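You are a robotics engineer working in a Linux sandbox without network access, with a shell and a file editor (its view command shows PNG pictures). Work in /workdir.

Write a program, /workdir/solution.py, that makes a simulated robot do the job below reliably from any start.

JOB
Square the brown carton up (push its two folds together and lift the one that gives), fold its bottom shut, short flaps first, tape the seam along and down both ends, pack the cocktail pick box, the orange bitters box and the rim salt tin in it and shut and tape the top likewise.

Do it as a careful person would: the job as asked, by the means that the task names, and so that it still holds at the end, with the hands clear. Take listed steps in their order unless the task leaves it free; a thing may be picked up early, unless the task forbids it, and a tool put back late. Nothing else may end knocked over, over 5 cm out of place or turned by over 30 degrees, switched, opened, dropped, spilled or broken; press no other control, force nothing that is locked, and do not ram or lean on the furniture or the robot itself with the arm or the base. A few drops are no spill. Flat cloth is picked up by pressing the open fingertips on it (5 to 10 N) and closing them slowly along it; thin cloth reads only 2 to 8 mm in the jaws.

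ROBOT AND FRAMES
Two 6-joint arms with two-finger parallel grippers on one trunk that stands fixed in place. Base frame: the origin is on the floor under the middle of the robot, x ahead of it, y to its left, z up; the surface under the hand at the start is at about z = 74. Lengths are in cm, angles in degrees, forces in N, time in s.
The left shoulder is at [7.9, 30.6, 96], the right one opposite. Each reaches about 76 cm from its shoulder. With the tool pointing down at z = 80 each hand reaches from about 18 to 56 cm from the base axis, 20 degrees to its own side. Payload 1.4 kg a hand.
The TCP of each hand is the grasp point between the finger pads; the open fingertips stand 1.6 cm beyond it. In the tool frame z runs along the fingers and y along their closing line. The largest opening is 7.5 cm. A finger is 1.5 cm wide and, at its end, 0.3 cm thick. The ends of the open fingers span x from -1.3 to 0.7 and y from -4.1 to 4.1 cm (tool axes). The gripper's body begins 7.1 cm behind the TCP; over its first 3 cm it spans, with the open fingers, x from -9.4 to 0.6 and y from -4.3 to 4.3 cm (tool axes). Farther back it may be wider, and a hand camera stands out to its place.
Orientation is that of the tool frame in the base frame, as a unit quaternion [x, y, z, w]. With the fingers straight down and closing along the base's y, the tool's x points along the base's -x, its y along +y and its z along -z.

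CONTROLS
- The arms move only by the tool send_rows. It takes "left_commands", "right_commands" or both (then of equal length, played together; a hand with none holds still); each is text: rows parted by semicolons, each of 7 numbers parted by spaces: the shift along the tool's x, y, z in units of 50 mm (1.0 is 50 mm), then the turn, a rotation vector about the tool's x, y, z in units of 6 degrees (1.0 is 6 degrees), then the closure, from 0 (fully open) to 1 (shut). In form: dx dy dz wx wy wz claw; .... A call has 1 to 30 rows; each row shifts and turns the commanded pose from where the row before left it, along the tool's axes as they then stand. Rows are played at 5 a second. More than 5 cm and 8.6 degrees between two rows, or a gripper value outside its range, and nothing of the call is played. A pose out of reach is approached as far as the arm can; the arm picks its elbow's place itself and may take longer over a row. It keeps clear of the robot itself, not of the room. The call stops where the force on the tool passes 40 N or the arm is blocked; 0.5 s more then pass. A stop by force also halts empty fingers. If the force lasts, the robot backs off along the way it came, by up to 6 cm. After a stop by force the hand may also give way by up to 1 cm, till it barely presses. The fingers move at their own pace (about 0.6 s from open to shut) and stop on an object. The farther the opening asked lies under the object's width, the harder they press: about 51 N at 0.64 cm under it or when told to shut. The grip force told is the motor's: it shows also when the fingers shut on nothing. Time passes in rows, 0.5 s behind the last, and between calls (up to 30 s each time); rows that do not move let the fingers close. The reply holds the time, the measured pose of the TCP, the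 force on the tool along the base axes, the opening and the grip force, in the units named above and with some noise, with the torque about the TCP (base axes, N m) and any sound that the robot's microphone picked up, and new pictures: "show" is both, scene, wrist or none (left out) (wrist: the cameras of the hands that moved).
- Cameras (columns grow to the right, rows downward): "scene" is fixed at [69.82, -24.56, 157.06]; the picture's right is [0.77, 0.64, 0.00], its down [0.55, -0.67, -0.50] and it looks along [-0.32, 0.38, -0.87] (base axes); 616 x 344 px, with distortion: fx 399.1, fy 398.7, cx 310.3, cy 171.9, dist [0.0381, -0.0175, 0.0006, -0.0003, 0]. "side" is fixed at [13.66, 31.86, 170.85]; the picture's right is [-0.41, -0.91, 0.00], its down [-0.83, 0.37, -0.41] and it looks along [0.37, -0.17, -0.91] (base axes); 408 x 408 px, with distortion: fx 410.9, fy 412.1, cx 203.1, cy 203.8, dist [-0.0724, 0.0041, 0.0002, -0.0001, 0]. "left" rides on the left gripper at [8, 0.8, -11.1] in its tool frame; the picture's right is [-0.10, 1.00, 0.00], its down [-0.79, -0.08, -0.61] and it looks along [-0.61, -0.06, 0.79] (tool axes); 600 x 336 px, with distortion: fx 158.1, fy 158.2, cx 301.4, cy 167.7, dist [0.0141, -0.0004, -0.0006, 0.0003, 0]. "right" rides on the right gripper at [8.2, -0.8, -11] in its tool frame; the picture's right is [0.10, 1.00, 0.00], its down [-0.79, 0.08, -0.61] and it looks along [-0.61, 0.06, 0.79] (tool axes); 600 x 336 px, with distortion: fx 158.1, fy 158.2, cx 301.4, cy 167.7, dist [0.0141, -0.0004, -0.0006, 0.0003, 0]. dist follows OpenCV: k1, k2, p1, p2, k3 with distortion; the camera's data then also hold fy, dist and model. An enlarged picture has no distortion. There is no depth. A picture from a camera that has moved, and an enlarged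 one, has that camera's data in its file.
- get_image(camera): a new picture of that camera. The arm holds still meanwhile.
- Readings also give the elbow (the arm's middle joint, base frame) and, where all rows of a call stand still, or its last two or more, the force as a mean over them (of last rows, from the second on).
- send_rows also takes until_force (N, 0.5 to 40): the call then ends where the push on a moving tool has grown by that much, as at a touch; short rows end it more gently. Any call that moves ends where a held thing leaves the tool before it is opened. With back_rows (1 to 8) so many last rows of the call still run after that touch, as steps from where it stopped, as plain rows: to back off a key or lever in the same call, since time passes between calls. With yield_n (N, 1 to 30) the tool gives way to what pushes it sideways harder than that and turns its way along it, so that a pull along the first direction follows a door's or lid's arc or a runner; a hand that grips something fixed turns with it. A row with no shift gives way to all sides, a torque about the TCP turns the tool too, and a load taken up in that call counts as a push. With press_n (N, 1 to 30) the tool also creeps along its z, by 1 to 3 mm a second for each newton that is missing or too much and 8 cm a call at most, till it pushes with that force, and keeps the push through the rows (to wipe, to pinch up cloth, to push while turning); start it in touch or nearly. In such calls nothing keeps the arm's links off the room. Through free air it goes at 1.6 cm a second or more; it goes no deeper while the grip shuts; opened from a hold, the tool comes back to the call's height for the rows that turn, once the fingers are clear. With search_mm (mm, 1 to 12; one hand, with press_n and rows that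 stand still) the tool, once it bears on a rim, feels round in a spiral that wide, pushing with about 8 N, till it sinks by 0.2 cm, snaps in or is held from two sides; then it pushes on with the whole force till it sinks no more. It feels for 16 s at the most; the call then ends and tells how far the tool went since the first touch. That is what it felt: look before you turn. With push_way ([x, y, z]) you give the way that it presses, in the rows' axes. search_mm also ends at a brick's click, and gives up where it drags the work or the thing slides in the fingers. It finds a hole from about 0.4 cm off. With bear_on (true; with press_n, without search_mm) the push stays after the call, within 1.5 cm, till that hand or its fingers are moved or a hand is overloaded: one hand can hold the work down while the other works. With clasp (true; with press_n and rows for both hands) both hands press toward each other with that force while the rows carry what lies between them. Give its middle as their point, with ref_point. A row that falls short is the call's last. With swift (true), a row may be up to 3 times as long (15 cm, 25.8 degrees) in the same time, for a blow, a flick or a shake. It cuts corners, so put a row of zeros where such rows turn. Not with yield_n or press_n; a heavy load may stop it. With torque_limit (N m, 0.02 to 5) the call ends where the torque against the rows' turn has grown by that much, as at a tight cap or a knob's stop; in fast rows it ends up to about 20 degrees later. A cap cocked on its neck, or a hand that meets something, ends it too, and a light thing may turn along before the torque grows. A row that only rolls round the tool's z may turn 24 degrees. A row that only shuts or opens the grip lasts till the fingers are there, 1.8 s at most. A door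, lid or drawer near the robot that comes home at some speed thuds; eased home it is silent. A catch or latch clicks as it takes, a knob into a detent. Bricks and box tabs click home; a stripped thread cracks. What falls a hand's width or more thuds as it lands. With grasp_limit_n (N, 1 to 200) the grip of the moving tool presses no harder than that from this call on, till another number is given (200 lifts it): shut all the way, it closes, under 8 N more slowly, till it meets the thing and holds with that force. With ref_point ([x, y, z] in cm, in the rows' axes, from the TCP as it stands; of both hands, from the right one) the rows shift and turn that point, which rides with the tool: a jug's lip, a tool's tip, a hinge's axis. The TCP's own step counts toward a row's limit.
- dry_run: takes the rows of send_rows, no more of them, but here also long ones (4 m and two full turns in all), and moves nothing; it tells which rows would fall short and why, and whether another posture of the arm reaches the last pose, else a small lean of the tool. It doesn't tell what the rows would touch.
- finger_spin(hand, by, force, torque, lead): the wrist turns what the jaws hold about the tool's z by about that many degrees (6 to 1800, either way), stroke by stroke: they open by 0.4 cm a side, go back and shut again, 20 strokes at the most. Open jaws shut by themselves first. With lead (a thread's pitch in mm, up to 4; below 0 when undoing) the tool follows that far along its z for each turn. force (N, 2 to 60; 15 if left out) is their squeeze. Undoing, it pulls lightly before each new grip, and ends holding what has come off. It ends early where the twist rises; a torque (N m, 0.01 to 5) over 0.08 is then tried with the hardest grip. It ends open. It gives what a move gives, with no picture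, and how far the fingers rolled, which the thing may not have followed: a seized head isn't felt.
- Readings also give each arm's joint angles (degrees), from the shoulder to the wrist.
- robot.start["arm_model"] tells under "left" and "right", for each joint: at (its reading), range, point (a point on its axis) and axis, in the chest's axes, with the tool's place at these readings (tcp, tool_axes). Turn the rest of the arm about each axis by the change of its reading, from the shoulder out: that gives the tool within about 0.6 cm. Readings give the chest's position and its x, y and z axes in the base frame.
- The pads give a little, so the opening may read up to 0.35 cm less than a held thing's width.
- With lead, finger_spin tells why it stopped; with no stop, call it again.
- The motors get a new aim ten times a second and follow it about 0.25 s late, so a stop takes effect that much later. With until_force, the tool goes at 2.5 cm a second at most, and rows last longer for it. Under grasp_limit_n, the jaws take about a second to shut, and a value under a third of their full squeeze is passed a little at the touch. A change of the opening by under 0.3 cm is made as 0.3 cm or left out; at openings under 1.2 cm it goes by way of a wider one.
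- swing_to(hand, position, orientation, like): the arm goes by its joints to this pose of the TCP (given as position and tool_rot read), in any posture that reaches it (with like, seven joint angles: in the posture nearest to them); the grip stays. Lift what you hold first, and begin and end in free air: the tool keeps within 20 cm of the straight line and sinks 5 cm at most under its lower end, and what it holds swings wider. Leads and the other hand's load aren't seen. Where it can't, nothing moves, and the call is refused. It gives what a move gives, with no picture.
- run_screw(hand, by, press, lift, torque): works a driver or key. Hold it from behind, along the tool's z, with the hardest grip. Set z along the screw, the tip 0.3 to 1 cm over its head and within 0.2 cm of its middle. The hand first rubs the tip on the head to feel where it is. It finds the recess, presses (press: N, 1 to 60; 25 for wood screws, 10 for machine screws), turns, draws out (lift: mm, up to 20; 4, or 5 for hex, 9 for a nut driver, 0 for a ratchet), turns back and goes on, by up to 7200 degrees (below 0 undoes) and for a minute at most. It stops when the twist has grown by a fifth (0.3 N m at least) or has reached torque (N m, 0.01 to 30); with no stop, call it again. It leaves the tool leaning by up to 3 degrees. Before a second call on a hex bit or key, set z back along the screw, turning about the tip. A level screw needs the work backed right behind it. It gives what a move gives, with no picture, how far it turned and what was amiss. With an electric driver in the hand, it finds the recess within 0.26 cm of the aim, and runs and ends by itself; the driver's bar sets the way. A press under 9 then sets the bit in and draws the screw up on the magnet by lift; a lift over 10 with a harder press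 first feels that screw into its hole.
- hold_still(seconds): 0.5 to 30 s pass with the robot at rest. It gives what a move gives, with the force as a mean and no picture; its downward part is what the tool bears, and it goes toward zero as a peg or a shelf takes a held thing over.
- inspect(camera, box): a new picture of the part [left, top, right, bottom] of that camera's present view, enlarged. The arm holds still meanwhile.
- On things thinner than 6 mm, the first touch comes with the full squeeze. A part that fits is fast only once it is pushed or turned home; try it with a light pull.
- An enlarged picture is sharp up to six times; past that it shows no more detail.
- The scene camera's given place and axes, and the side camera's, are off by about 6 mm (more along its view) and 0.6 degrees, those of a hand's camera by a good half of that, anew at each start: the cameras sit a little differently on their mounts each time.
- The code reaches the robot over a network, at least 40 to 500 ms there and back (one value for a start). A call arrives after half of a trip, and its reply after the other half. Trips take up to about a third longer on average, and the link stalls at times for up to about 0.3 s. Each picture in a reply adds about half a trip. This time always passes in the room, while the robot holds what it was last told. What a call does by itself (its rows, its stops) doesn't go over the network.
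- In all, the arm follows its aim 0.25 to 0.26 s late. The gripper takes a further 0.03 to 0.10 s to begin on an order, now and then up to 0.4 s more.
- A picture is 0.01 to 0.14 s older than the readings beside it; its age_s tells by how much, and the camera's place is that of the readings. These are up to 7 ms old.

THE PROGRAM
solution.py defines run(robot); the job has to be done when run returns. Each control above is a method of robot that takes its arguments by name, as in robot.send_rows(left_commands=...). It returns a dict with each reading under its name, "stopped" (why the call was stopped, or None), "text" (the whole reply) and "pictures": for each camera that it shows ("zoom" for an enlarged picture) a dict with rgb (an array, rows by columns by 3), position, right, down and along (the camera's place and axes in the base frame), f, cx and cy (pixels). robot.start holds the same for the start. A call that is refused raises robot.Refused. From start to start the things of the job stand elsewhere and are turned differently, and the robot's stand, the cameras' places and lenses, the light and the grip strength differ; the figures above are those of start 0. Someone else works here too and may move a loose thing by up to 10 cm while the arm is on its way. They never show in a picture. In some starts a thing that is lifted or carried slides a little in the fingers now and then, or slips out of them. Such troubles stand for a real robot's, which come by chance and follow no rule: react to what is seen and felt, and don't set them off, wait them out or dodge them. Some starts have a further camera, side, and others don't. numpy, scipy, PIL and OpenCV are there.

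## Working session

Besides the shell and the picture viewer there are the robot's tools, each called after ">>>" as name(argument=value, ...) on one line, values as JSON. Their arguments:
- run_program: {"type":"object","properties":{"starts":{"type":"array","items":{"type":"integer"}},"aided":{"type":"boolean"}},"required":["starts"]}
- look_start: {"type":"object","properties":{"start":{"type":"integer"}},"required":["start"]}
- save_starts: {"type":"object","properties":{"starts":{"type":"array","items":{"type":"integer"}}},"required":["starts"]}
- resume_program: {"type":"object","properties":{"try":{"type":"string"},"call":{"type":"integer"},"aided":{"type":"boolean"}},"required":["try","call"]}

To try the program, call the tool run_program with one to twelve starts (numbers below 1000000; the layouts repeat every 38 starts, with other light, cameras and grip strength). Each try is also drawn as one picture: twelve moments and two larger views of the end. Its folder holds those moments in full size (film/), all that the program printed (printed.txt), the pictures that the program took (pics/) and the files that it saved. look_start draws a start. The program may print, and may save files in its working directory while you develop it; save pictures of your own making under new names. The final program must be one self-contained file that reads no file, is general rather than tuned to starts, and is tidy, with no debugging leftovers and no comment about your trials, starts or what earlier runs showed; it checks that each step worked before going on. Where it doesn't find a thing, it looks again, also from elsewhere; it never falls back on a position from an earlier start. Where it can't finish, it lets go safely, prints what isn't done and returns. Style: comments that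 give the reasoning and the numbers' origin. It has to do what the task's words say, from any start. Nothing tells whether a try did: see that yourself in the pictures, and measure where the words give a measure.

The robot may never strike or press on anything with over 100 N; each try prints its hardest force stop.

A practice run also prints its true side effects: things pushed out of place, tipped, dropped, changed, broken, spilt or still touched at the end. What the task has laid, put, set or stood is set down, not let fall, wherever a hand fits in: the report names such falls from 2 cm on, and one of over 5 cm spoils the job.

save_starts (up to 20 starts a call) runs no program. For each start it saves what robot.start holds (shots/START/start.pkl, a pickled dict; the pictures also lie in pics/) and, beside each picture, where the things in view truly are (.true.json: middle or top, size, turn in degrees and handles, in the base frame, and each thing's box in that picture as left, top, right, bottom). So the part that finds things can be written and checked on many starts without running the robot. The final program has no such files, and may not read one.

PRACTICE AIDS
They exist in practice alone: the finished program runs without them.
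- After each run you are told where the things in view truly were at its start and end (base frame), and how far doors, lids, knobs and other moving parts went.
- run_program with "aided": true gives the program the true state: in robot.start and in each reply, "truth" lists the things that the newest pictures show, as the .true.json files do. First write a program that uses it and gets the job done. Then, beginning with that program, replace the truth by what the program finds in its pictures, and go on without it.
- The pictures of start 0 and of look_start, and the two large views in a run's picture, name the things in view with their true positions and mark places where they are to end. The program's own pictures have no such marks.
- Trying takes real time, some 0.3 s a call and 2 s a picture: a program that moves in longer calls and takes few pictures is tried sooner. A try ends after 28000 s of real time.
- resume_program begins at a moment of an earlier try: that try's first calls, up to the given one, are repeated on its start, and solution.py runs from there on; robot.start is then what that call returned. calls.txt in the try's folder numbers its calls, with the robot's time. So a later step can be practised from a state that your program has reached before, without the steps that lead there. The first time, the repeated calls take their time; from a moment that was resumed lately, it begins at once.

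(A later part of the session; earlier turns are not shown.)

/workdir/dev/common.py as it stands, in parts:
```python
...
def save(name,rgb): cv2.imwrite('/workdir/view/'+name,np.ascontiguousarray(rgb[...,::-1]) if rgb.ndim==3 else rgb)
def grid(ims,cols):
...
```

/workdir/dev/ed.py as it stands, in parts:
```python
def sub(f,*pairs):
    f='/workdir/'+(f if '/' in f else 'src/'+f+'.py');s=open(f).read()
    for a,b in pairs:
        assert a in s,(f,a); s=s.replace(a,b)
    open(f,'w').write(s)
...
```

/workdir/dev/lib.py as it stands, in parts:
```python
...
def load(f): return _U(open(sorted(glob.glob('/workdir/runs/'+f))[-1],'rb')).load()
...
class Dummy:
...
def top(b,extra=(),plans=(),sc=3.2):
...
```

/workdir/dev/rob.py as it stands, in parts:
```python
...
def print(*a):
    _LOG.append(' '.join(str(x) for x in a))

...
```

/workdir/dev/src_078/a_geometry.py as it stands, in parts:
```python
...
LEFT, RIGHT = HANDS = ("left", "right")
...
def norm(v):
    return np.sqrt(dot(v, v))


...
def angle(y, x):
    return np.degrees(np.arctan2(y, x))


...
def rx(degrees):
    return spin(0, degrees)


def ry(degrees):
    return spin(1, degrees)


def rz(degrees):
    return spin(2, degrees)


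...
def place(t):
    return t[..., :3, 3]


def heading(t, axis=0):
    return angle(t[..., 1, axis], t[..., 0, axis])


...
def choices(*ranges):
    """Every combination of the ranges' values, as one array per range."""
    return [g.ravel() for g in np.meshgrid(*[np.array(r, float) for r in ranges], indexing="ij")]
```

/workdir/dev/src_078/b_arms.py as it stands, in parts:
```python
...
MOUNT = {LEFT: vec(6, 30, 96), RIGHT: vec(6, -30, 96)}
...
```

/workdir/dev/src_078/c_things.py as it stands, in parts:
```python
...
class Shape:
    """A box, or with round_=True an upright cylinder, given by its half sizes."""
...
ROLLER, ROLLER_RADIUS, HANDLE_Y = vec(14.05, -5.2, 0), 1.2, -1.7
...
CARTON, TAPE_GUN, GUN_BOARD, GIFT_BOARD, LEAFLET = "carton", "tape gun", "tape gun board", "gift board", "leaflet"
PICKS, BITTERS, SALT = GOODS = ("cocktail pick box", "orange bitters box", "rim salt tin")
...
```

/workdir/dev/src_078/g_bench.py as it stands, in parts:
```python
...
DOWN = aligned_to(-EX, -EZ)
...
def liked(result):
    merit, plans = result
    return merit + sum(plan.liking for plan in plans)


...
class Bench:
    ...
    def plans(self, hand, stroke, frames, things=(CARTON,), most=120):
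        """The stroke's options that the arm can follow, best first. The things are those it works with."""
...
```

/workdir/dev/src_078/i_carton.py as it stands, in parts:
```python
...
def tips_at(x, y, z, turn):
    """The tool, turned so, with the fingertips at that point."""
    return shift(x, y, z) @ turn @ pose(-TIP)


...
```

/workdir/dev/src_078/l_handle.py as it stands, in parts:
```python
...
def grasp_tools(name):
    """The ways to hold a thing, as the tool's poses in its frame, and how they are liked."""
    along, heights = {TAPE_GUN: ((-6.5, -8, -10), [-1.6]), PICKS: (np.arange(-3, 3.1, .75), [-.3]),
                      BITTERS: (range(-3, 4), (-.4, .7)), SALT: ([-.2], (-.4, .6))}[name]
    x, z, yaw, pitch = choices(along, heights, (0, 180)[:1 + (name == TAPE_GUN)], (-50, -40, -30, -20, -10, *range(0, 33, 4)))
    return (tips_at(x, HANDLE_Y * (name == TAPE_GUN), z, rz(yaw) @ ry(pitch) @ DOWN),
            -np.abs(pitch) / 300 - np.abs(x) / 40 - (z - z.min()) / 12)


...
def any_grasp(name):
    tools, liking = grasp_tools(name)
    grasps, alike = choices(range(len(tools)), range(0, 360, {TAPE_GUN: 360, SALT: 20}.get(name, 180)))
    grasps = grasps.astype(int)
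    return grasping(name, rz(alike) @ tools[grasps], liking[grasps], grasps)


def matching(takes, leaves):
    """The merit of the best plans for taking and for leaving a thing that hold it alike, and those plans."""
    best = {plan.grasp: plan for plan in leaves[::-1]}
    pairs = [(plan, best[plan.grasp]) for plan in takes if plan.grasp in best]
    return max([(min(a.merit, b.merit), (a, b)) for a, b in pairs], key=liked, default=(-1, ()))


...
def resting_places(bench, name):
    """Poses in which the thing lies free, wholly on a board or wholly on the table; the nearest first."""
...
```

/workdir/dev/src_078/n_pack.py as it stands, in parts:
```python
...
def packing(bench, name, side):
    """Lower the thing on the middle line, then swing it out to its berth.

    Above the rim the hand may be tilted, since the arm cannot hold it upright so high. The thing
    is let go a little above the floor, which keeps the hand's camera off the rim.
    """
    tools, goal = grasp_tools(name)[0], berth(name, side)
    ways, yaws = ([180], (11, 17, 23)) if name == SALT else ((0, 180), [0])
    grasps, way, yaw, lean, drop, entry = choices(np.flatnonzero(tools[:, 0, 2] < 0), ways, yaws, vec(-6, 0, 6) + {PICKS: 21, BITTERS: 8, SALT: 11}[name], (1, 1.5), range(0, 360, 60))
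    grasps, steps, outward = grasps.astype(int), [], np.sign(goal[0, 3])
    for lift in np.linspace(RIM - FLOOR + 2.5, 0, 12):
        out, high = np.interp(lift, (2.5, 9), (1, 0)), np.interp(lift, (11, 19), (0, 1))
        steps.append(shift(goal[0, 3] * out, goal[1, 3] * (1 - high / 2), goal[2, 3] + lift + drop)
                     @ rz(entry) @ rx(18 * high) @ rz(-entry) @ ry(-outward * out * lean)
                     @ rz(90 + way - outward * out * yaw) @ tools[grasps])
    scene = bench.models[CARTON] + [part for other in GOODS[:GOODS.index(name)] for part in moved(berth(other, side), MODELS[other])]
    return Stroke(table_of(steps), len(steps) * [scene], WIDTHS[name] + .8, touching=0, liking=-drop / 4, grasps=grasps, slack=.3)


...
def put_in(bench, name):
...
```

```bash
cd /workdir && cat src/k_fold.py src/m_tape.py
```

```text
# ---------------------------------------------------------------- folding
# These strokes are laid out at a flap's hinge, with x pointing into the carton and z up.

# The shut fingers are a pyramid. These are its edges, from the tip.
RIDGES = np.array([(x, y, -3.9) for x in (0, -4.4) for y in (-1.4, 1.4)])
CREASE = (35, 22, 35, 22)  # N cm that hold a flap shut
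OVERLAP = 2.2  # how far from a flap's edge it is touched
LEVEL, CREASED, DUCKED = 93, 156, 112  # how far a long flap is folded, a short one, and one that is held down under a long one
LETTING_GO = 3  # the number of steps in which a fold ends


def hinge_frame(flap, opening=90):
    return wall_frame(flap, opening) @ shift(0, 0, HINGE[flap])


def folded(folds, flap, fold):
    return [fold if i == flap else other for i, other in enumerate(folds)]


def springs_to(depth):
    """Where a flap comes to rest after it has been held at that angle for some seconds."""
    return .6 * depth


def leaning(turn):
    """How far the fingers' foremost ridge leans toward +x."""
    ridges = at(turn, RIDGES)
    return angle(ridges[..., 0], ridges[..., 2]).max(-1)


def folding(flap, depth, opening, upper, lower, places=(-3, 0, 3)):
    """The strokes that fold a flap down to depth degrees: one for the flap, one that backs the opposite wall.

    The finger leans over a long flap's edge, for a level push would tip the carton over the other hand.
    Far past level, the jaws straddle the wall and nip the flap against it.
    """
    start, rest, straddle = min(upper[flap], 0), springs_to(depth), depth > 135
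    folds = [start, start, *np.linspace(start, depth, int((depth - start) / 13) + 2), max(rest, 80), rest, rest]
    if straddle:
        lean, last, pitch, flip, y = choices((-25, 0, 25, 45), (-8, 0, 8), range(-48, 49, 12), (90, 270), (-4.5, -2, 0, 2, 4.5))
        upright = rx(pitch) @ rz(flip) @ DOWN
    else:
        upright = any_way((8, 22, 36, 50, 65))
        way, lean, y = choices(range(len(upright)), (-25, 0, 25), places)
        upright, last = upright[way.astype(int)], 0
    hinge, opposite, tools, widths, forces = hinge_frame(flap, opening), hinge_frame(flap - 2, opening), [], [], []
    for step, fold in enumerate(folds):
        pushing, off = 1 < step < len(folds) - LETTING_GO, 2.2 * (step in (0, 1, len(folds) - 1))
        share = np.interp(fold, (20, 80), (0, 1)) if step < len(folds) - LETTING_GO else 1
        turn = ry(share * last + (1 - share) * lean) @ upright
        # A ridge that leans over the flap meets its edge before the tip meets its face.
        slope = 90 - np.clip(leaning(turn), fold, max(fold, 80))
        x, _, z = at(ry(fold), (-.3, 0, FLAP)) + at(ry(max(fold, 30)), -off * EX)
        widths.append(straddle * np.interp(fold, (100, 130, 165), (6.6, 4.4, 1.3)))
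        overlap = np.interp(fold, (100, 155), (OVERLAP, 4))
        x, z = x - overlap * cos(slope), z - overlap * sin(slope)
        inner = np.sign(turn[:, 0, 1]) * widths[-1] / 2
        tools.append(hinge @ tips_at(x, y, z, turn) @ shift(0, -inner, 0))
        forces.append(pushing * CREASE[flap] * min(.2 + (fold - start) / 70, 1) / (FLAP - overlap) * at(ry(fold), EX))
    scenes = [carton_model(opening, folded(upper, flap, fold), lower) for fold in folds]
    over = straddle | (np.abs(leaning(ry(lean) @ upright) - 39) < 16)
    push = Stroke(table_of(tools)[over], scenes, widths, forces @ hinge[:3, :3].T, touching=6, lines=(y - np.median(y))[over],
                  liking=(-np.abs(y) / 40 - np.abs(last) / 80 - np.abs(lean) / 400)[over])
    turn, offs = any_way((10, 30, 50, 70)), [2.5] + (len(folds) - 2) * [.6] + [2.5]
    way, y = choices(np.flatnonzero(leaning(turn) < 36), np.unique(y))
    turn = turn[way.astype(int)]
    hook = np.tan(np.radians(np.maximum(leaning(turn), 0)))
    back = Stroke(table_of([opposite @ tips_at(-off - 2 * hook, -y, -2, turn) for off in offs]), scenes, touching=6, lines=y,
                  liking=-hook / 3, forces=np.outer(np.maximum(np.array(forces)[:, 0], 0), opposite[:3, 0]))
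    return push, back


def ducking(flap, y, back):
    """Back the wall opposite a long flap with one finger, while the other holds down the short flap at y."""
    pitch, lean, yaw, flip = choices(range(20, 71, 7), (-20, -10, 0, 10), (-20, -10, 0, 10, 20), (90, 270))
    turn = ry(lean) @ rz(yaw) @ rx(np.sign(y) * pitch) @ rz(flip) @ DOWN
    steep = leaning(rz(np.sign(y) * 90) @ turn) < 71  # or the finger would come to rest on the short flap's hinge
    stages = np.array([0, 1] + (len(back.scenes) - 4) * [2] + [1, 0])  # straight down at last, or the carton is dragged along
    low = HINGE[1] - HINGE[0] + at(ry(DUCKED), (-.3, 0, 10.7 - abs(y)))[2]
    tools = [hinge_frame(flap - 2) @ tips_at(*tip, turn) @ shift(0, -2 * np.sign(turn[:, 0, 1]), 0)
             for tip in ((2, -1.7 * y, 3.5), (2.4, -y, 2), (3.2, -y, low))]
    return Stroke(table_of(tools)[steep][:, stages], back.scenes, 4., back.forces - np.outer(stages == 2, 6 * EZ),
                  touching=7, slack=.3, liking=(-np.abs(lean) / 60 - np.abs(yaw) / 100)[steep])


def pinning(flap, scenes):
    """Press a long flap shut, and with it the short ones. The carton is then held by its friction on the table."""
    turn = any_way((8, 22, 36, 50))
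    turn = turn[leaning(turn) < 36]
    folds = np.array([28, 65] + (len(scenes) - 4) * [90] + [65, 28])
    return Stroke(table_of([hinge_frame(flap) @ tips_at(*at(ry(fold), (-.3, 0, 4)), turn) for fold in folds]), scenes,
                  forces=np.outer(np.interp(folds, (55, 90), (0, 13)), -EZ), touching=4)


def either_way(bench, strokes, frame):
    """The merit of the best plans for two strokes, whichever hand takes which, and those plans."""
    return max([both_plans(bench, strokes[::way], frame) for way in (1, -1)], key=liked)


def fold_planner(bench, flap, depth):
    """Over the tall goods, short flap 3 cannot be creased far enough to stay down by itself."""
    if flap % 2 or not bench.packed:
        push, back = folding(flap, depth, **bench.folds)
    elif is_down(bench, flap - 2, LEVEL):
        push, back = folding(flap, depth, **bench.folds, places=[0])
        back = pinning(flap - 2, back.scenes)
    else:
        y = 7.2 * (1 - flap)
        push, back = folding(flap, depth, 90, folded(bench.folds["upper"], 3, DUCKED), SHUT, [.9 * y])
        back = ducking(flap, y, back)
    return lambda frame: either_way(bench, (push, back), frame)


def is_down(bench, flap, depth):
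    return bench.folds["upper"][flap] > min(springs_to(depth) - 14, 50)  # lower down, its angle hardly shows


def fold_down(bench, flap, depth):
    """Fold a flap, and tell whether it has stayed down."""
    plans = begin(bench, position(bench, lambda bench: fold_planner(bench, flap, depth)), "fold it")
    doubt = .1
    with bench.attempt(plans):
        bench.play(plans, STEPS[:2])
        bench.follow(plans, STEPS[2:-LETTING_GO])
        bench.rig.robot.hold_still(seconds=7)  # the crease sets with time
        note(ctruth())
        doubt = -.05
        bench.play(plans, STEPS[-LETTING_GO:])
    upper = bench.folds["upper"]
    kept = upper if flap % 2 else np.maximum(upper, (0, 88, 0, 88))  # a long flap keeps the short ones down
    set_carton(bench, upper=folded(upper, flap, 3))
    look(bench, [flap], 6, [dict(upper=folded(kept, flap, springs_to(depth)), doubt=doubt), dict(upper=folded(upper, flap, 25), doubt=0)])
    return upright(bench) and is_down(bench, flap, depth)


def fold_pair(bench, depths):
    """Fold two opposite flaps to their depths, the handier one first."""
    tight = 2 * (bench.folds["opening"] < 90)  # the long flap toward which short flap 1 is skewed
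    flaps = sorted(depths, key=lambda flap: (flap == tight) / 2 - fold_planner(bench, flap, depths[flap])(bench.poses[CARTON])[0])
    return all(fold_down(bench, flap, depths[flap]) for flap in flaps)


def fold_shut(bench):
    """The long flaps jam on short ones that stand up at all, so these are creased as far as the goods allow."""
    for _ in range(5):
        stand_up(bench)
        short, upper = {1: 150, 3: 116} if bench.packed else {1: CREASED, 3: CREASED}, bench.folds["upper"]
        covered = max(upper[::2]) > 12 and all(is_down(bench, *fold) for fold in short.items())
        if covered or fold_pair(bench, short):
            if fold_pair(bench, {flap: LEVEL for flap in (0, 2) if not is_down(bench, flap, LEVEL)}):
                return
    raise Trouble("a flap does not stay folded")


def turn_over(bench):
    if bench.folds["lower"] == OPEN:
        set_carton(bench, bench.poses[CARTON] @ ry(180), opening=180 - bench.folds["opening"], upper=OPEN, lower=SHUT)
    stand_up(bench)


# ---------------------------------------------------------------- taping
# The seam's frame lies on the shut flaps, with x the way that the gun travels.

SEAM = shift(0, 0, HINGE[0] + THICK / 2) @ rz(90)
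END, LEG = 10.5 + THICK, 5.5  # the end walls' outer faces, and how far the tape goes down them
# Only with the hand's camera toward its nose can the wrist hang the gun nose down.
GUN_GRASP = shift(-6.5, HANDLE_Y, 0) @ rz(180) @ DOWN
PRESSING = 4  # the number of steps in which the long flaps are pressed shut
CUTTING = 4  # the number of steps in which the far leg is finished and the tape is cut


def gun_stroke(steps, scene, held, liking):
    """Each step is the roller's (x, z), how far the nose points forward, and the roller's (x, z) force."""
    tools = [SEAM @ shift(x, 0, z) @ ry(-lean) @ aligned_to(-EZ, EY) @ pose(-ROLLER) @ inv(held) for x, z, lean, *_ in steps]
    return Stroke(table_of(tools), len(steps) * [scene], forces=[SEAM[:3, :3] @ (ahead, 0, up) for *_, ahead, up in steps],
                  touch=at(held, ROLLER), cargo=cargo_of(TAPE_GUN, held), liking=liking)


def taping(bench):
    """The strokes of the hand that holds the carton and of the gun: at the near end, along the top, at the far end.

    The tape sticks only under a few newtons, more than the carton's friction on the table takes.
    So the other hand presses on the flaps ahead of the gun at first, and beside it at last.
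    """
    held = bench.held[RIGHT][1] if RIGHT in bench.held else inv(GUN_GRASP)
    upper, lower, r = bench.folds["upper"], bench.folds["lower"], ROLLER_RADIUS
    shut = carton_model(90, SHUT, lower)
    near, far = vec(8, 16, 25), vec(-56, -64, -72)  # so that the gun's frame and its blade clear the end walls
    # At an edge, the roller is let round it before the push changes direction, or it would catch there.
    steps = PRESSING * [(-END - r - 3, -LEG, near, 0, 0)] + [
        (-END - r - .5, -LEG, near, 0, 0), (-END - r, -LEG, near, 4, 0), (-END - r, -3.7, near, 4, 0), (-END - r, -.5, near, 4, 0),
        (-END - r, r, near, 4, 0), (-END + 1.3, r + .2, near, 0, 0), (-END + 1.7, r, near, 0, -7), (-5.5, r, near, 0, -8)]
    y, yaw, pitch, flip = choices((0, 2, 4), (-30, -15, 0, 15, 30), range(-60, 61, 15), (90, 270))
    holding = [(7.2, 7, 0), (7.2, 3.2, 2), (6, 1.7, 10)] + (len(steps) - 3) * [(5, .3, 16)]
    ahead = Stroke(table_of([tips_at(0, y, SEAM[2, 3] + z, rz(yaw) @ rx(pitch) @ rz(flip) @ DOWN) for _, z, _ in holding]),
                   [carton_model(90, np.maximum(upper, fold), lower) for fold in (0, 54, 70)] + (len(steps) - 3) * [shut],
                   [width for width, *_ in holding], [-force * EZ for *_, force in holding], touching=4, liking=-np.abs(yaw) / 150 - y / 15)
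    near_end = ahead, gun_stroke(steps, shut, held, -np.abs(near - 16) / 100)

    steps = [(-5, r, 12, 0, -8), (-1, r, -10, 0, -9), (3.5, r, -35, 0, -8), (8, r, far, 0, -6)]
    top = gun_stroke(steps, shut, held, -np.abs(far + 64) / 100)

    steps = 2 * [(8, r, far, 0, -6)] + [
        (END - .6, r, far, 0, -6), (END + r + .2, -1.3, far, 0, 0), (END + r, -1.6, far, -4, 0), (END + r, -2.5, far, -4, 0),
        (END + r, -LEG, far, -4, 0), (END + r, -LEG, -45, -4, 0), (END + r + .9, -LEG, -26, -3, 0), (END + r + 3.5, -LEG, -26, 0, 0)]
    turn = any_way((8, 22, 38, 52, 66))
    way, x, y = choices(range(len(turn)), (-5.2, 0, 5.2), (-6, -2, 2, 6))
    heights = [3] + (len(steps) - 1) * [.3]
    beside = Stroke(table_of([tips_at(x, y, SEAM[2, 3] + z, turn[way.astype(int)]) for z in heights]), len(steps) * [shut],
                    forces=[-14 * (z < 1) * EZ for z in heights], liking=-np.abs(x) / 40 - np.abs(y - 1) / 30)
    return near_end, top, (beside, gun_stroke(steps, shut, held, -np.abs(far + 64) / 100))


def gun_taking(bench, t):
    return best_plan(bench, grasping(TAPE_GUN, GUN_GRASP[None]), t, [RIGHT], things=[TAPE_GUN])


def seam_planner(bench):
    """The planner for taping from whichever end is handier. Its plans are those for the near end."""
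    near_end, top, far_end = taping(bench)

    def plan(frame):
        merit = 1
        for stroke in (far_end[1], near_end[1], top):
            if (merit := min(merit, best_plan(bench, stroke, frame, [RIGHT])[0])) < 0:
                return -1, ()
        near, plans = both_plans(bench, near_end, frame)
        merit = min(merit, near, both_plans(bench, far_end, frame, 300)[0] if plans else -1)
        return (merit, plans) if merit > 0 else (-1, ())
    return lambda frame: max(plan(frame), plan(frame @ rz(180)), key=first)


def rolled(bench, plans, part):
    """Play these steps, and tell whether the tape was heard running off the roll without parting."""
    bench.rig.heard = ""
    bench.play(plans, part, speed=4)
    return "rip" in bench.rig.heard and "snap" not in bench.rig.heard


def lay_strip(bench):
    """One pass of the gun. Tells whether the tape has run from the foot of the near leg to that of the far one."""
    plans = begin(bench, seam_planner(bench), "tape it")
    (_, top, far_end), frame = taping(bench), plans[0].frames[0]
    bench.play(plans, STEPS[:PRESSING], speed=4)
    bench.play(plans, STEPS[PRESSING:PRESSING + 3], speed=3)  # the tape parts and starts anew where it leaves the bottom's strip
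    ran = [rolled(bench, plans, STEPS[PRESSING + 3:PRESSING + 4]), rolled(bench, plans, STEPS[PRESSING + 4:])]
    if not all(ran) or norm(bench.lag(plans[1], -1)) > 3:
        note(ran, bench.lag(plans[1], -1))
        bench.play(plans[1:], STEPS[::-1])
        bench.play(plans[:1], STEPS[:1])
        return False
    set_carton(bench, upper=SHUT)
    bench.play(plans[:1], STEPS[:1])
    plans, last = best_plan(bench, top, frame, [RIGHT])[1], both_plans(bench, far_end, frame, 3000)[1]
    if not plans or not last:
        return False
    bench.stand_by(LEFT, plans[0])
    ran.append(rolled(bench, plans, STEPS[:]))
    bench.grip({LEFT: 0})
    bench.play(last[1:], STEPS[:1])
    bench.go(LEFT, bench.postures(last[0])[0])
    bench.play(last, STEPS[:2], speed=4)
    ran.append(rolled(bench, last, STEPS[2:-CUTTING]))
    note(ran, ctruth())
    with bench.attempt(last):
        rolled(bench, last, STEPS[-CUTTING:])
        bench.play(last[:1], STEPS[:1])
        bench.stand_by(LEFT, last[1])
    return all(ran) and bench.rig.heard.startswith("rip")


def shows_tape(bench, views):
    """Tell whether both halves of the seam are of a clearly stronger colour than the flaps beside it."""
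    x, y = np.meshgrid(np.linspace(-9, 9, 10), (-1.2, 1.2, -5, 5))
    points = at(bench.poses[CARTON] @ SEAM, np.stack([x, y, 0 * x], -1))
    strength = np.ma.array([norm(view.read(view.chroma, view.project(points))) for view in views],
                           mask=[~view.shows(points) for view in views])
    ratios = strength[:, :2] / np.ma.median(strength[:, 2:], (1, 2), keepdims=True)
    note('tape ratio', [np.ma.median(half) for half in np.split(ratios, 2, 2)])
    return all(np.ma.median(half) > 1.2 for half in np.split(ratios, 2, 2))


def tape_seam(bench):
    for _ in range(3):
        stand_up(bench)
        within_reach(bench, TAPE_GUN, lambda t: gun_taking(bench, t)[0])
        position(bench, seam_planner)
        rest, = reach_for(bench, TAPE_GUN, lambda t: gun_taking(bench, t))
        take(bench, TAPE_GUN, rest)
        laid = lay_strip(bench)
        set_down(bench, rest)
        if shows_tape(bench, look(bench, alternatives=[dict(upper=(54, 90, 54, 90))])) and laid:
            set_carton(bench, upper=SHUT)
            return
    raise Trouble("the tape does not stick")


def put_gun_back(bench):
    home, t = bench.homes[TAPE_GUN], bench.poses[TAPE_GUN]
    if norm(place(t) - place(home)) > 2 or abs(wrap(heading(t) - heading(home))) > 12:
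        transfer(bench, TAPE_GUN, home)
```

```bash
cd /workdir/dev && cat lib.py t21.py full.py hook.py build.py B keep.py ed.py
```

```text
import glob as _g,os,sys,time
os.environ['OMP_NUM_THREADS']='1';os.environ['OPENBLAS_NUM_THREADS']='1'
from common import truth,start,save,grid,loadpic,ortho,pickle,json,glob
for _f in sorted(_g.glob('/workdir/src/*.py')): exec(compile(open(_f).read(),_f,'exec'))
np.set_printoptions(precision=2,suppress=True,linewidth=200)
class Fake:
    def __init__(s,n): s.start=start(n)
FLAT=moved(LYING,carton_model(2))
def trueposes(T):
    P={};T=dict(T)
    if 'red tape gun' in T: T['tape gun']=T['red tape gun']
    if 'brown carton back wall' in T:
        c=T['brown carton back wall'];a=c['axis'];yaw=T['brown carton']['yaw']+90 if 'brown carton' in T else angle(-a[1],-a[0])
        P[CARTON]=shift(*c['centre'][:2],74)@rz(yaw)@shift(0,7.5,0)
    for k in MODELS:
        if k in T: P[k]=pose(T[k]['centre'])@rz(T[k]['yaw']+90*(k=='tape gun board'))
    return P
def show(v,model,others=(),sc=1.5,reach=.4):
    im=cv2.resize(v.rgb.clip(0,255).astype(np.uint8),None,fx=sc,fy=sc,interpolation=cv2.INTER_CUBIC)
    o=Outline(v,model,others);a=o.pixels.copy();o.match(reach)
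    for p,q,f,s in zip(a,o.pixels,o.found,o.scale):
        ok=f and norm(p-q)/s<.2
        cv2.circle(im,tuple(np.int32((p+.5)*sc).tolist()),1,(0,255,0) if ok else (255,0,255),-1)
    return im
class _U(pickle.Unpickler):
    def persistent_load(s,k): return globals().get(k)
def load(f): return _U(open(sorted(glob.glob('/workdir/runs/'+f))[-1],'rb')).load()
def views(run):
    V=load(run+'/views.pkl')
    for v in V:
        v.rgb=(cv2.imdecode(v.rgb,1) if v.rgb.ndim<3 else v.rgb).astype(np.float32);soft=cv2.GaussianBlur(v.rgb,(0,0),.8)+6;v.chroma=-1.5*np.diff(soft)/soft.sum(-1,keepdims=True)
    return V
def note(*a): print(*a)
def sv(n):
    D,poses,faults,seats,T,E=pickle.load(open(f'/tmp/sv{n}.pkl','rb'));V=[]
    for d in D: v=View.__new__(View);v.__dict__.update(d);v.stance={h:s[::2] for h,s in v.stance.items()};V.append(v)
    b=Bench(Rig(Fake(n%38)));b.rig.recalibrate({h:np.delete(f,12) for h,f in faults.items()},seats);b.poses=poses;b.models[CARTON]=FLAT
    return b,V,T,E
def crop(v,P,half,size=300,model=None):
    u=v.project(P);r=half*v.focus[0]/dot(P-place(v.eye),v.eye[:3,2]);k=size/2/r
    M=np.array([[k,0,size/2-k*u[0]],[0,k,size/2-k*u[1]]]);im=cv2.warpAffine(v.rgb.clip(0,255).astype(np.uint8),M,(size,size),flags=cv2.INTER_CUBIC)
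    for sh,t in model or []:
        if not hasattr(sh,'points'): sh=Shape(sh.half,CARD,sh.round)
        for p in v.project(at(t,sh.points)): cv2.circle(im,tuple(np.int32(np.round(M@[*p,1])).tolist()),1,(0,255,255),-1)
    return im
ALL=sorted(int(f[14:-4]) for f in glob.glob("/workdir/dev/b[0-9]*.pkl"))
def bench(n):
    P,W,O,F=pickle.load(open(f'/workdir/dev/b{n}.pkl','rb'));b=Bench(Rig(Fake(n)));b.rig.recalibrate(F,b.rig.seats)
    P[CARTON]=P[CARTON]@shift(0,-7.5,0);b.poses=P;b.models[CARTON]=FLAT;b.walls=[(Shape(h),t) for h,t in W];b.off_table=[(Shape(h),t) for h,t in O];b.rig.aim={h:PARKED for h in HANDS}
    return b
class Dummy:
    def hold_still(s,**k): pass
def dry(n):
    """bench whose moves only update the aims"""
    global look
    b=bench(n);r=b.rig;r.robot=Dummy();set_carton(b,b.poses[CARTON]@LYING)
    def move(paths,speed=8,loads=None,widths=None,rest=1,**o):
        for h,q in paths.items(): r.aim[h]=np.array(q)[-1];r.width[h]=float(np.ravel((widths or {}).get(h,r.width[h]))[-1])
    r.move=move;r.opening=lambda h:r.width[h];r.posture=lambda h:r.aim[h]
    G=globals();G['look']=lambda *a,**k:None;G['locate']=G['feel_gun']=G['look'];G['holds']=lambda *a:True
    return b
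def top(b,extra=(),plans=(),sc=3.2):
    im=np.full((int(130*sc),int(160*sc),3),255,np.uint8)
    P=lambda p:np.int32(np.stack([(80-p[...,1])*sc,(105-p[...,0])*sc],-1))
    def draw(model,c):
        for sh,t in model:
            if sh.round: pts=np.array([(sh.half[0]*cos(a),sh.half[0]*sin(a),z*sh.half[2]) for a in range(0,360,20) for z in (-1,1)])
            else: pts=np.array(list(itertools.product((-1,1),repeat=3)))*sh.half
            cv2.polylines(im,[cv2.convexHull(P(at(t,pts)))],True,c,1)
    draw(TRUNK,(0,0,0));draw(b.walls,(0,0,255));draw(b.off_table,(0,160,0));draw(b.solids(),(180,100,0));draw(extra,(255,0,0))
    for pl in plans:
        for p,r in zip(pl.balls[len(pl.balls)//2],pl.radii): cv2.circle(im,tuple(P(p).tolist()),int(r*sc),(120,120,120),1)
    for h in HANDS: cv2.circle(im,tuple(P(MOUNT[h]).tolist()),4,(0,0,0),-1)
    return im
def ctruth(): return ''
def why(b,hand,q):
    body,o=b.body(hand),b.body(OTHER[hand]);B=body.balls(q);d={k:moved(t,b.models[k]) for k,t in b.poses.items()};d.update(walls=b.walls,table=TABLE_TOP,ceil=CEILING)
    r={k:(gaps(B,m)-body.radii)[body.part>0].min() for k,m in d.items()};r['own']=own_gap(body,B)+1;r['other']=gap_between(B,body.radii,o.balls(b.rig.aim[o.arm.hand]),o.radii)
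    return np.int32(q),{k:round(float(v),1) for k,v in r.items() if v<4}
_go=Bench.go
def go_(s,hand,goal,*a,**k):
    try: _go(s,hand,goal,*a,**k)
    except Trouble:
        print(hand,'from',*why(s,hand,s.rig.aim[hand]),'to',*why(s,hand,goal));raise
Bench.go=go_
from lib import *
import lib,re,traceback
Bench.follow=lambda s,p,part:s.play(p,part)
def lk(b,flaps=(),skew=1,alternatives=()):
    if flaps: set_carton(b,upper=alternatives[0]['upper'])
N=[int(a) for a in sys.argv[2:]] or ALL[int(sys.argv[1])::2]
lib.where=lambda:''
for n in N:
    b=dry(n);lib.look=lk;t0=time.time();L=[];lib.note=lambda *a:L.append(' '.join('%.2f'%x if isinstance(x,float) else str(x) for x in a if not isinstance(x,list)))
    b.rig.heard="rip";lib.rolled=lambda b,p,s:(b.play(p,s),True)[1];lib.shows_tape=lambda *a:True;lib.fit=lambda *a:(0,1,0);lib.terr=lambda *a:""
    def sq(b):
        slide_clear(b);p=begin(b,lambda f:squeezing(b,f),'square');b.play(p);set_carton(b,opened(b,b.poses[CARTON],90),opening=90)
    try:
        for i,(what,f) in list(enumerate(JOB))[1:int(os.environ.get('Q',99))]:
            (sq if i==1 else f)(b);L.append('<%d %.0fs>'%(i,time.time()-t0))
    except Trouble as e: L.append(repr(e).upper())
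    s='|'.join(x for x in L if x)
    if not os.environ.get('V'): s='|'.join(x for x in L if x[:1] in('<','T') or x[:3] in('pos','fet','sli'))
    s=re.sub(r'(\d\.\d\d)\d+',r'\1',s)
    print(n,re.sub(r'array|np.float64|[\[\](),]| it\b|tape |ition|\.(?= )',"",s).replace('1.00','1').replace('0.','.').replace('  ',' '),'%.0fs'%(time.time()-t0),flush=True)
def main(bench): job(bench)


# ================= dev hook
import pickle, base64, traceback, time as _time, sys as _sys, io as _io
np.set_printoptions(precision=1, suppress=True, linewidth=220)
_LOG = []
class Spy:
    def __init__(s, robot, n=0):
        s.r, s.n, s.start, s.Refused, s.truth, s.now, s.calls = robot, n, robot.start, robot.Refused, {}, {}, []
        s.take(robot.start)
    def take(s, r):
        s.now = {t['name']: t for t in r.get('truth', [])}; s.truth.update(s.now)
    def __getattr__(s, k):
        f = getattr(s.r, k)
        def g(**kw):
            s.n += 1
            r = f(**kw); s.take(r)
            s.calls.append((s.n, k, {a: b for a, b in r.items() if a not in ('pictures', 'text')}))
            if r.get('heard'): note('   heard', r['heard'])
            return r
        return g
def note(*a):
    _LOG.append('%d ' % SPY.n + ' '.join('%.2f' % x if isinstance(x, float) else str(x) for x in a))
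def ctruth():
    T = SPY.now
    a = lambda k: '%d' % round(T['brown carton ' + k]['now']) if 'brown carton ' + k in T else '-'
    c = T.get('brown carton', {})
    return ' '.join(str(x) for x in ['|C', *c.get('centre', []), 'y', c.get('yaw'), 't', c.get('tilt'), 'W', a('left wall'), 'b', *[a(k + ' bottom flap') for k in ('left', 'right', 'front', 'back')], 't', *[a(k + ' top flap') for k in ('left', 'right', 'front', 'back')]])
class _P(pickle.Pickler):
    def persistent_id(s, o):
        if isinstance(o, Spy): return 'SPY'
        if isinstance(o, type) and globals().get(o.__name__) is o and o.__module__ == __name__: return o.__name__
class _U(pickle.Unpickler):
    def persistent_load(s, k): return globals()[k]
def dumps(o):
    b = _io.BytesIO(); _P(b).dump(o); return b.getvalue()
def loads(b): return _U(_io.BytesIO(b)).load()
def checkpoint(bench, name):
    note('== checkpoint', name); open(f'cp_{name}_{SPY.n}.pkl', 'wb').write(dumps(bench))
def zoom(bench, cam, P, half):
    v = bench.rig.view(cam); u, w = v.project(np.array(P, float)); r = half * v.focus[0] / norm(P - place(v.eye)); H, W = v.rgb.shape[:2]
    SPY.inspect(camera=cam, box=[int(max(u - r, 0)), int(max(w - r, 0)), int(min(u + r, W)), int(min(w + r, H))])
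VIEWS = []
_view = Rig.view
def view_(s, *a, **k):
    v = _view(s, *a, **k); v.raw = np.uint8(v.rgb.clip(0, 255)); v.call = SPY.n; v.truth = dict(SPY.now); w = View.__new__(View); w.__dict__.update(v.__dict__, rgb=None, chroma=None); VIEWS.append(w); return v
Rig.view = view_
def run(robot):
    global SPY
    SPY = Spy(robot, CALL)
    try:
        if STATE:
            bench = loads(base64.b64decode(STATE))
            for o, k, v in ((bench, 'held', {}), (bench, 'packed', {}), (bench, 'homes', {}), (bench.rig, 'borne', {h: [] for h in HANDS})): o.__dict__.setdefault(k, v)
        else:
            bench = Bench(Rig(SPY))
        main(bench)
    except Exception:
        note('FAIL', ' < '.join('%s:%d' % (f.name, f.lineno) for f in traceback.extract_tb(_sys.exc_info()[2])[:0:-1]), repr(_sys.exc_info()[1]))
    finally:
        for v in VIEWS: v.rgb = cv2.imencode('.png', v.raw)[1]; v.chroma = v.raw = None
        open('views.pkl', 'wb').write(dumps(VIEWS)); open('end.pkl', 'wb').write(dumps(bench))
        open('log.txt', 'w').write('\n'.join(_LOG) + '\n'); pickle.dump((SPY.calls, SPY.truth), open('calls.pkl', 'wb'))
def cerr(frame, opening):
    T = SPY.now; W = np.array([place(frame @ wall_frame(i, opening)) for i in range(4)]); out = []
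    for k in ('brown carton', 'brown carton back wall', 'brown carton left wall', 'brown carton right wall'):
        if k in T: d = W - T[k]['centre']; out.append(d[norm(d).argmin()])
    return 'err %s %.1f ' % (np.mean(out, 0), norm(np.array(out)).max()) + ctruth() if out else ''
def trace(bench, plans, a, b, every=1, frame=None, speed=5):
    for i in range(a, b, every):
        j = min(i + every, b); bench.play(plans, STEPS[i:j], speed)
        R = (bench.poses[CARTON] if frame is None else frame)[:3, :3]
        note(j - 1, *[(at(bench.rig.tool(p.hand), p.stroke.touch) - at(p.frames[j - 1] @ p.tools[j - 1], p.stroke.touch)) @ R for p in plans], ctruth())
def terr(name, t):
    T = SPY.now.get('red tape gun' if name == TAPE_GUN else name) or SPY.now.get(name)
    return 'err %s %.1f' % (place(t) - T['centre'], wrap(2 * (heading(t) - T.get('yaw', 0))) / 2) if T else ''
_position = position
def position(bench, planning):
    open(f'cp_at{SPY.n}_{SPY.n}.pkl', 'wb').write(dumps(bench)); return _position(bench, planning)
def fine(bench, plans, a, n, frame=None):
    """from step a-1 to a in n parts"""
    K = bench.poses[CARTON]
    for s in np.linspace(0, 1, n + 1)[1:]:
        mix = lambda t: t[a - 1] * (1 - s) + t[a] * s
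        bench.rig.move({p.hand: [mix(bench.postures(p))] for p in plans}, 5, {p.hand: [(p.stroke.touch, p.frames[a][:3, :3] @ mix(p.stroke.forces))] for p in plans}, {p.hand: mix(p.stroke.widths) for p in plans})
        note(*[at(inv(K) @ bench.rig.tool(p.hand), p.stroke.touch) for p in plans], ctruth())
def where():
    return ' < '.join('%s:%d' % (f.name, f.lineno) for f in traceback.extract_tb(_sys.exc_info()[2])[:0:-1])
def job(bench, a=0, b=99):
    rig = bench.rig; t0 = _time.time()
    if FROM:
        rig.reply = SPY.start; a = bench.__dict__.get('stage', a)
    for i, (what, step) in list(enumerate(JOB))[a:b]:
        bench.stage = i; open(f'cp_s{i}_{SPY.n}.pkl', 'wb').write(dumps(bench)); note(f'== s{i}', what, '%.0fs' % (_time.time() - t0), 'cpu %.0f' % _time.process_time())
        if mishap := persist(bench, step):
            note('GAVE UP', what, mishap); break
    else: note('DONE %.0fs' % (_time.time() - t0))
    bench.draw_back()
    for c in bench.rig.seats: zoom(bench, c, place(bench.poses[CARTON]), 17)
"""build.py exp.py [rundir call]: glue the parts into solution.py; with rundir and call, embed the aims of that moment"""
import sys,pickle,base64
parts=['kin.py','rob.py']+sys.argv[1].split(',')
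state=None
if len(sys.argv)>2:
    log=pickle.load(open(f'/workdir/runs/{sys.argv[2]}/log.pkl','rb'))
    e=[e for e in log if e['n']==int(sys.argv[3])][-1]
    state={k:e[k] for k in ('n','aim','grip','mem')}
s='\n'.join(open('/workdir/dev/'+p).read() for p in parts)
s+=f'''
import base64
STATE=pickle.loads(base64.b64decode({base64.b64encode(pickle.dumps(state))!r}))
def run(robot):
    g=Rig(robot,STATE)
    g.cams=dict(robot.start['pictures'])
    try:
        if STATE:
            for c in ('scene','side'): g.cams[c]=g.look(c)
        main(g)
    finally:
        g.dump()
'''
open('/workdir/solution.py','w').write(s)
#!/usr/bin/env python3
"""B exp.py [run checkpoint]: src + hook + exp -> solution.py"""
import sys,glob,base64
s=''.join(open(f).read() for f in sorted(glob.glob('/workdir/src/*.py')))+open('/workdir/dev/hook.py').read()
state,call=None,0
if len(sys.argv)>2:
    f=sorted(glob.glob(f'/workdir/runs/{sys.argv[2]}*/cp_{sys.argv[3]}_*.pkl'))[-1];state=base64.b64encode(open(f,'rb').read());call=int(f[:-4].split('_')[-1]);print(f)
s+=f'STATE={state!r}\nCALL={call}\nFROM={(sys.argv[3] if state else None)!r}\n'+open('/workdir/dev/'+sys.argv[1]).read()
compile(s,'s','exec');open('/workdir/solution.py','w').write(s)
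"""collect offline benches from cp_s1 checkpoints"""
from lib import *
for f in sorted(glob.glob('/workdir/runs/*/cp_s1_*.pkl')):
    n=int(f.split('start')[1].split('/')[0])%38
    if os.path.exists(f'b{n}.pkl'): continue
    b=load(f[14:]);P=dict(b.poses);P[CARTON]=P[CARTON]@inv(LYING)@shift(0,7.5,0)
    pickle.dump((P,[(s.half,t) for s,t in b.walls],[(s.half,t) for s,t in b.off_table],{h:b.rig.arms[h].faults for h in HANDS}),open(f'b{n}.pkl','wb'));print(n,end=' ')
def sub(f,*pairs):
    f='/workdir/'+(f if '/' in f else 'src/'+f+'.py');s=open(f).read()
    for a,b in pairs:
        assert a in s,(f,a); s=s.replace(a,b)
    open(f,'w').write(s)
def cut(f,a,b,new):
    f='/workdir/'+(f if '/' in f else 'src/'+f+'.py');s=open(f).read();i=s.index(a);j=s.index(b,i+1) if b else len(s)
    open(f,'w').write(s[:i]+new+s[j:])
```

```bash
cd /workdir/dev && cat > t40.py <<'E'
from lib import *
ims=[]
for n in (32,34,37,19):
    b=load(f'078_start{n}/end.pkl');im=top(b);cv2.putText(im,str(n),(5,20),0,.7,(0,0,0),2);ims.append(im)
    for k in (BITTERS,SALT,CARTON,GIFT_BOARD):
        t=b.poses[k];d=place(t)-MOUNT[LEFT];print(n,k,place(t),round(heading(t)),'dist',round(norm(d[:2])),'az',round(angle(d[1],d[0])))
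save(grid(ims,2))
E
python3 t40.py; cat common.py | head -40
```

```text
32 orange bitters box [47.41 25.28 76.9 ] 108 dist 42 az -7
32 rim salt tin [29.91 19.58 76.8 ] -2 dist 26 az -24
32 carton [44.   -2.7  79.23] 47 dist 50 az -41
32 gift board [38.29 22.37 74.45] 108 dist 33 az -13
34 orange bitters box [55.69 49.72 76.9 ] 103 dist 53 az 22
34 rim salt tin [37.8  45.48 76.8 ] -3 dist 35 az 26
34 carton [41.27  5.87 79.23] -5 dist 43 az -34
34 gift board [46.37 47.58 74.45] 104 dist 44 az 24
37 orange bitters box [59.31 48.96 76.9 ] 150 dist 57 az 20
37 rim salt tin [50.02 33.25 76.8 ] -3 dist 44 az 4
37 carton [41.12 12.05 79.23] 2 dist 39 az -27
37 gift board [54.64 40.99 74.45] 149 dist 50 az 13
19 orange bitters box [54.21 58.1  76.9 ] -17 dist 56 az 30
19 rim salt tin [48.31 39.25 76.8 ] 5 dist 43 az 12
19 carton [41.15  2.85 79.23] -10 dist 44 az -38
19 gift board [51.11 47.81 74.45] 162 dist 48 az 22
import json,pickle,glob,numpy as np,cv2
def truth(n):
    T={}
    for f in sorted(glob.glob(f'/workdir/shots/{n}/pics/*.true.json')):
        for t in json.load(open(f))['things']: T[t['name']]=t
    return T
def start(n): return pickle.load(open(f'/workdir/shots/{n}/start.pkl','rb'))
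def save(name,rgb): cv2.imwrite('/workdir/view/'+name,np.ascontiguousarray(rgb[...,::-1]) if rgb.ndim==3 else rgb)
def grid(ims,cols):
    if not len(ims): raise SystemExit("no pics")
    h=max(i.shape[0] for i in ims);w=max(i.shape[1] for i in ims)
    rows=(len(ims)+cols-1)//cols
    G=np.zeros((rows*h,cols*w,3),np.uint8)
    for k,i in enumerate(ims):
        if i.ndim==2:i=np.dstack([i]*3)
        G[k//cols*h:k//cols*h+i.shape[0],k%cols*w:k%cols*w+i.shape[1]]=i
    return G
def loadpic(f):
    p=json.load(open(f[:-4]+'.json'))
    for k in ('position','right','down','along'): p[k]=np.array(p[k])
    p['rgb']=cv2.imread(f)[...,::-1].copy()
    return p
def project(p,P):
    d=np.asarray(P,float)-p['position'];z=d@p['along'];x=d@p['right']/z;y=d@p['down']/z
    k1,k2,p1,p2,k3=p.get('dist',[0]*5);r=x*x+y*y;s=1+k1*r+k2*r*r+k3*r**3
    return np.stack([p['cx']+p['f']*(x*s+2*p1*x*y+p2*(r+2*x*x)),p['cy']+p.get('fy',p['f'])*(y*s+p1*(r+2*y*y)+2*p2*x*y)],-1)
def ortho(p,O,A,B,ar,br,res=30,step=1):
    a=np.arange(ar[0],ar[1],1/res);b=np.arange(br[1],br[0],-1/res)
    P=np.array(O)+a[None,:,None]*np.array(A)+b[:,None,None]*np.array(B)
    uv=project(p,P).astype(np.float32)
    im=cv2.remap(p['rgb'],uv[...,0],uv[...,1],cv2.INTER_CUBIC)
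    for i in range(int(np.ceil(ar[0])),int(ar[1])+1):
        for j in range(int(np.ceil(br[0])),int(br[1])+1):
            if i%step==0 and j%step==0: cv2.circle(im,(int((i-ar[0])*res),int((br[1]-j)*res)),2 if i%5==0 and j%5==0 else 1,(0,255,255),-1)
        if i%5==0: cv2.putText(im,str(i),(int((i-ar[0])*res),12),0,0.45,(255,255,0),1)
    for j in range(int(np.ceil(br[0])),int(br[1])+1):
        if j%5==0: cv2.putText(im,str(j),(0,int((br[1]-j)*res)),0,0.45,(255,255,0),1)
    return imTraceback (most recent call last):
  File "/workdir/dev/t40.py", line 7, in <module>
    save(grid(ims,2))
    ~~~~^^^^^^^^^^^^^
TypeError: save() missing 1 required positional argument: 'rgb'
```

```bash
cd /workdir/dev && sed -i "s/save(grid(ims,2))/save('p.png',grid(ims,2))/" t40.py && python3 t40.py >/dev/null
```

```text
(no output)
```

View /workdir/view/p.png

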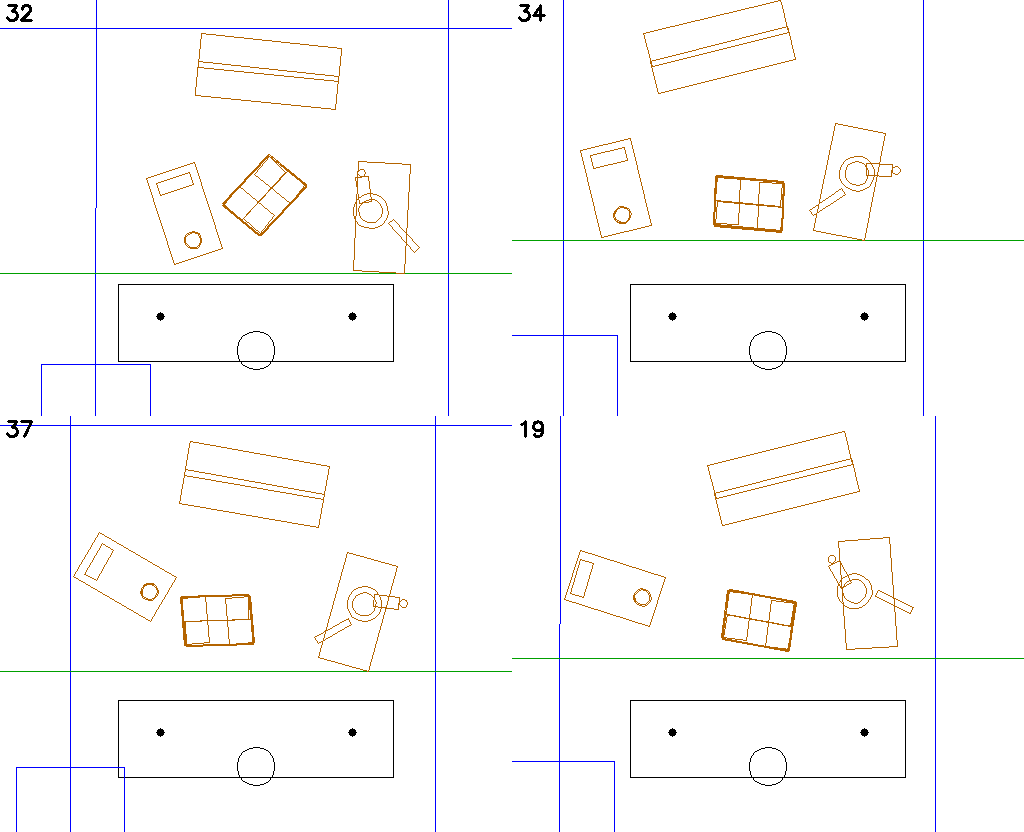

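```bash
cd /workdir/dev && cat > e_tmp.py <<'E'
from ed import *
sub('l_handle',('''    """The ways to hold a thing, as the tool's poses in its frame, and how they are liked."""
''','''    """The ways to hold a thing, as the tool's poses in its frame, and how they are liked.

    Leaning sideways, the hand reaches farther. Its hold is then good enough only to fetch the thing.
    """
'''),
('''    x, z, yaw, pitch = choices(along, heights, (0, 180)[:1 + (name == TAPE_GUN)], (-50, -40, -30, -20, -10, *range(0, 33, 4)))
    return (tips_at(x, HANDLE_Y * (name == TAPE_GUN), z, rz(yaw) @ ry(pitch) @ DOWN),
            -np.abs(pitch) / 300 - np.abs(x) / 40 - (z - z.min()) / 12)
''','''    gun = name == TAPE_GUN
    x, z, yaw, pitch, lean = np.hstack([choices(along, heights, (0, 180)[:1 + gun], (-50, -40, -30, -20, -10, *range(0, 33, 4)), [0]),
                                        choices([0], [0], [0], range(-45, 31, 15), (name == BITTERS) * (-30, -18, 18, 30))])
    return (tips_at(x, HANDLE_Y * gun, z, rz(yaw) @ rx(lean) @ ry(pitch) @ DOWN),
            -np.abs(pitch) / 300 - np.abs(x) / 40 - (z - z.min()) / 12 - np.abs(lean) / 100)
'''))
sub('n_pack',('''choices(np.flatnonzero(tools[:, 0, 2] < 0), ways,''','''choices(np.flatnonzero((tools[:, 0, 2] < 0) & (tools[:, 1, 2] == 0)), ways,'''))
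E
python3 e_tmp.py; cat > t40.py <<'E'
from lib import *
import lib
def drify(b):
    r=b.rig;r.robot=Dummy()
    def move(paths,speed=8,loads=None,widths=None,rest=1,**o):
        for h,q in paths.items(): r.aim[h]=np.array(q)[-1];r.width[h]=float(np.ravel((widths or {}).get(h,r.width[h]))[-1])
    r.move=move;r.opening=lambda h:r.width[h];r.posture=lambda h:r.aim[h]
    lib.look=lib.locate=lambda *a,**k:None;lib.holds=lambda *a:True;lib.fit=lambda *a:(0,1,0);lib.terr=lambda *a:""
    return b
for n in (32,34,37,19):
    b=drify(load(f'078_start{n}/cp_s6_*.pkl'));print('==',n,b.side);t0=time.time()
    try: put_in(b,BITTERS);put_in(b,SALT)
    except Trouble as e: print(e)
    print(time.time()-t0)
E
python3 t40.py
```

```text
== 32 -1
fetch orange bitters box -1 0.2 False
the hands cannot get at the orange bitters box
26.303523063659668
== 34 -1
fetch orange bitters box -1 0.4842643573775313 (array([0., 0., 0.]), np.float64(-15.0))
take orange bitters box 1.0 left
take orange bitters box 0.4842643573775313 left
packed orange bitters box 1 0 
take rim salt tin 0.6530571973858242 left
packed rim salt tin 1 0 
6.2168192863464355
== 37 -1
fetch orange bitters box -1 0.48426324643449586 (array([-2., -4.,  0.]), np.float64(-15.0))
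take orange bitters box 1.0 left
take orange bitters box 0.48426324643449586 left
packed orange bitters box 1 0 
take rim salt tin 0.6530571973858242 left
packed rim salt tin 1 0 
5.206711769104004
== 19 -1
fetch orange bitters box -1 0.48427068975283316 (array([-2., -4.,  0.]), np.float64(-15.000000000000004))
take orange bitters box 1.0 left
take orange bitters box 0.48427068975283316 left
packed orange bitters box 1 0 
take rim salt tin 0.6530571973858242 left
packed rim salt tin 1 0 
6.066906452178955
```

```bash
cd /workdir/dev && cat >> lib.py <<'E'
def drify(b):
    r=b.rig;r.robot=Dummy()
    def move(paths,speed=8,loads=None,widths=None,rest=1,**o):
        for h,q in paths.items(): r.aim[h]=np.array(q)[-1];r.width[h]=float(np.ravel((widths or {}).get(h,r.width[h]))[-1])
    r.move=move;r.opening=lambda h:r.width[h];r.posture=lambda h:r.aim[h]
    G=globals();G['look']=G['locate']=lambda *a,**k:None;G['holds']=lambda *a:True;G['fit']=lambda *a:(0,1,0);G['terr']=lambda *a:""
    return b
E
cat > t41.py <<'E'
from lib import *
b=drify(load('078_start32/cp_s6_*.pkl'))
st=packing(b,BITTERS,b.side)
for h in HANDS:
    P=b.plans(h,st,b.poses[CARTON],most=999);print(h,len(P),P and P[0].merit,sorted({p.grasp for p in P}))
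R=resting_places(b,BITTERS);print(len(R),np.unique(place(R).round(),axis=0).shape)
im=top(b,[(Shape((.2,.2,.2)),t) for t in R[:3000]]);save('p.png',im)
ok=[t for t in R if matching(b.plans(RIGHT,any_grasp(BITTERS),t,[BITTERS],999),P)[0]>0]
print(len(ok),np.unique(place(np.array(ok)).round(),axis=0)[::10])
E
time python3 t41.py
```

```text
left 0 [] []
right 68 0.49566496590126397 [np.int64(6), np.int64(7), np.int64(20), np.int64(21), np.int64(22), np.int64(23), np.int64(48), np.int64(49), np.int64(50), np.int64(64), np.int64(77), np.int64(91), np.int64(104), np.int64(118), np.int64(119), np.int64(132), np.int64(146)]
5672 (356, 3)
28 [[25. -5. 76.]]
real	0m6.250s
user	0m6.165s
sys	0m0.064s
```

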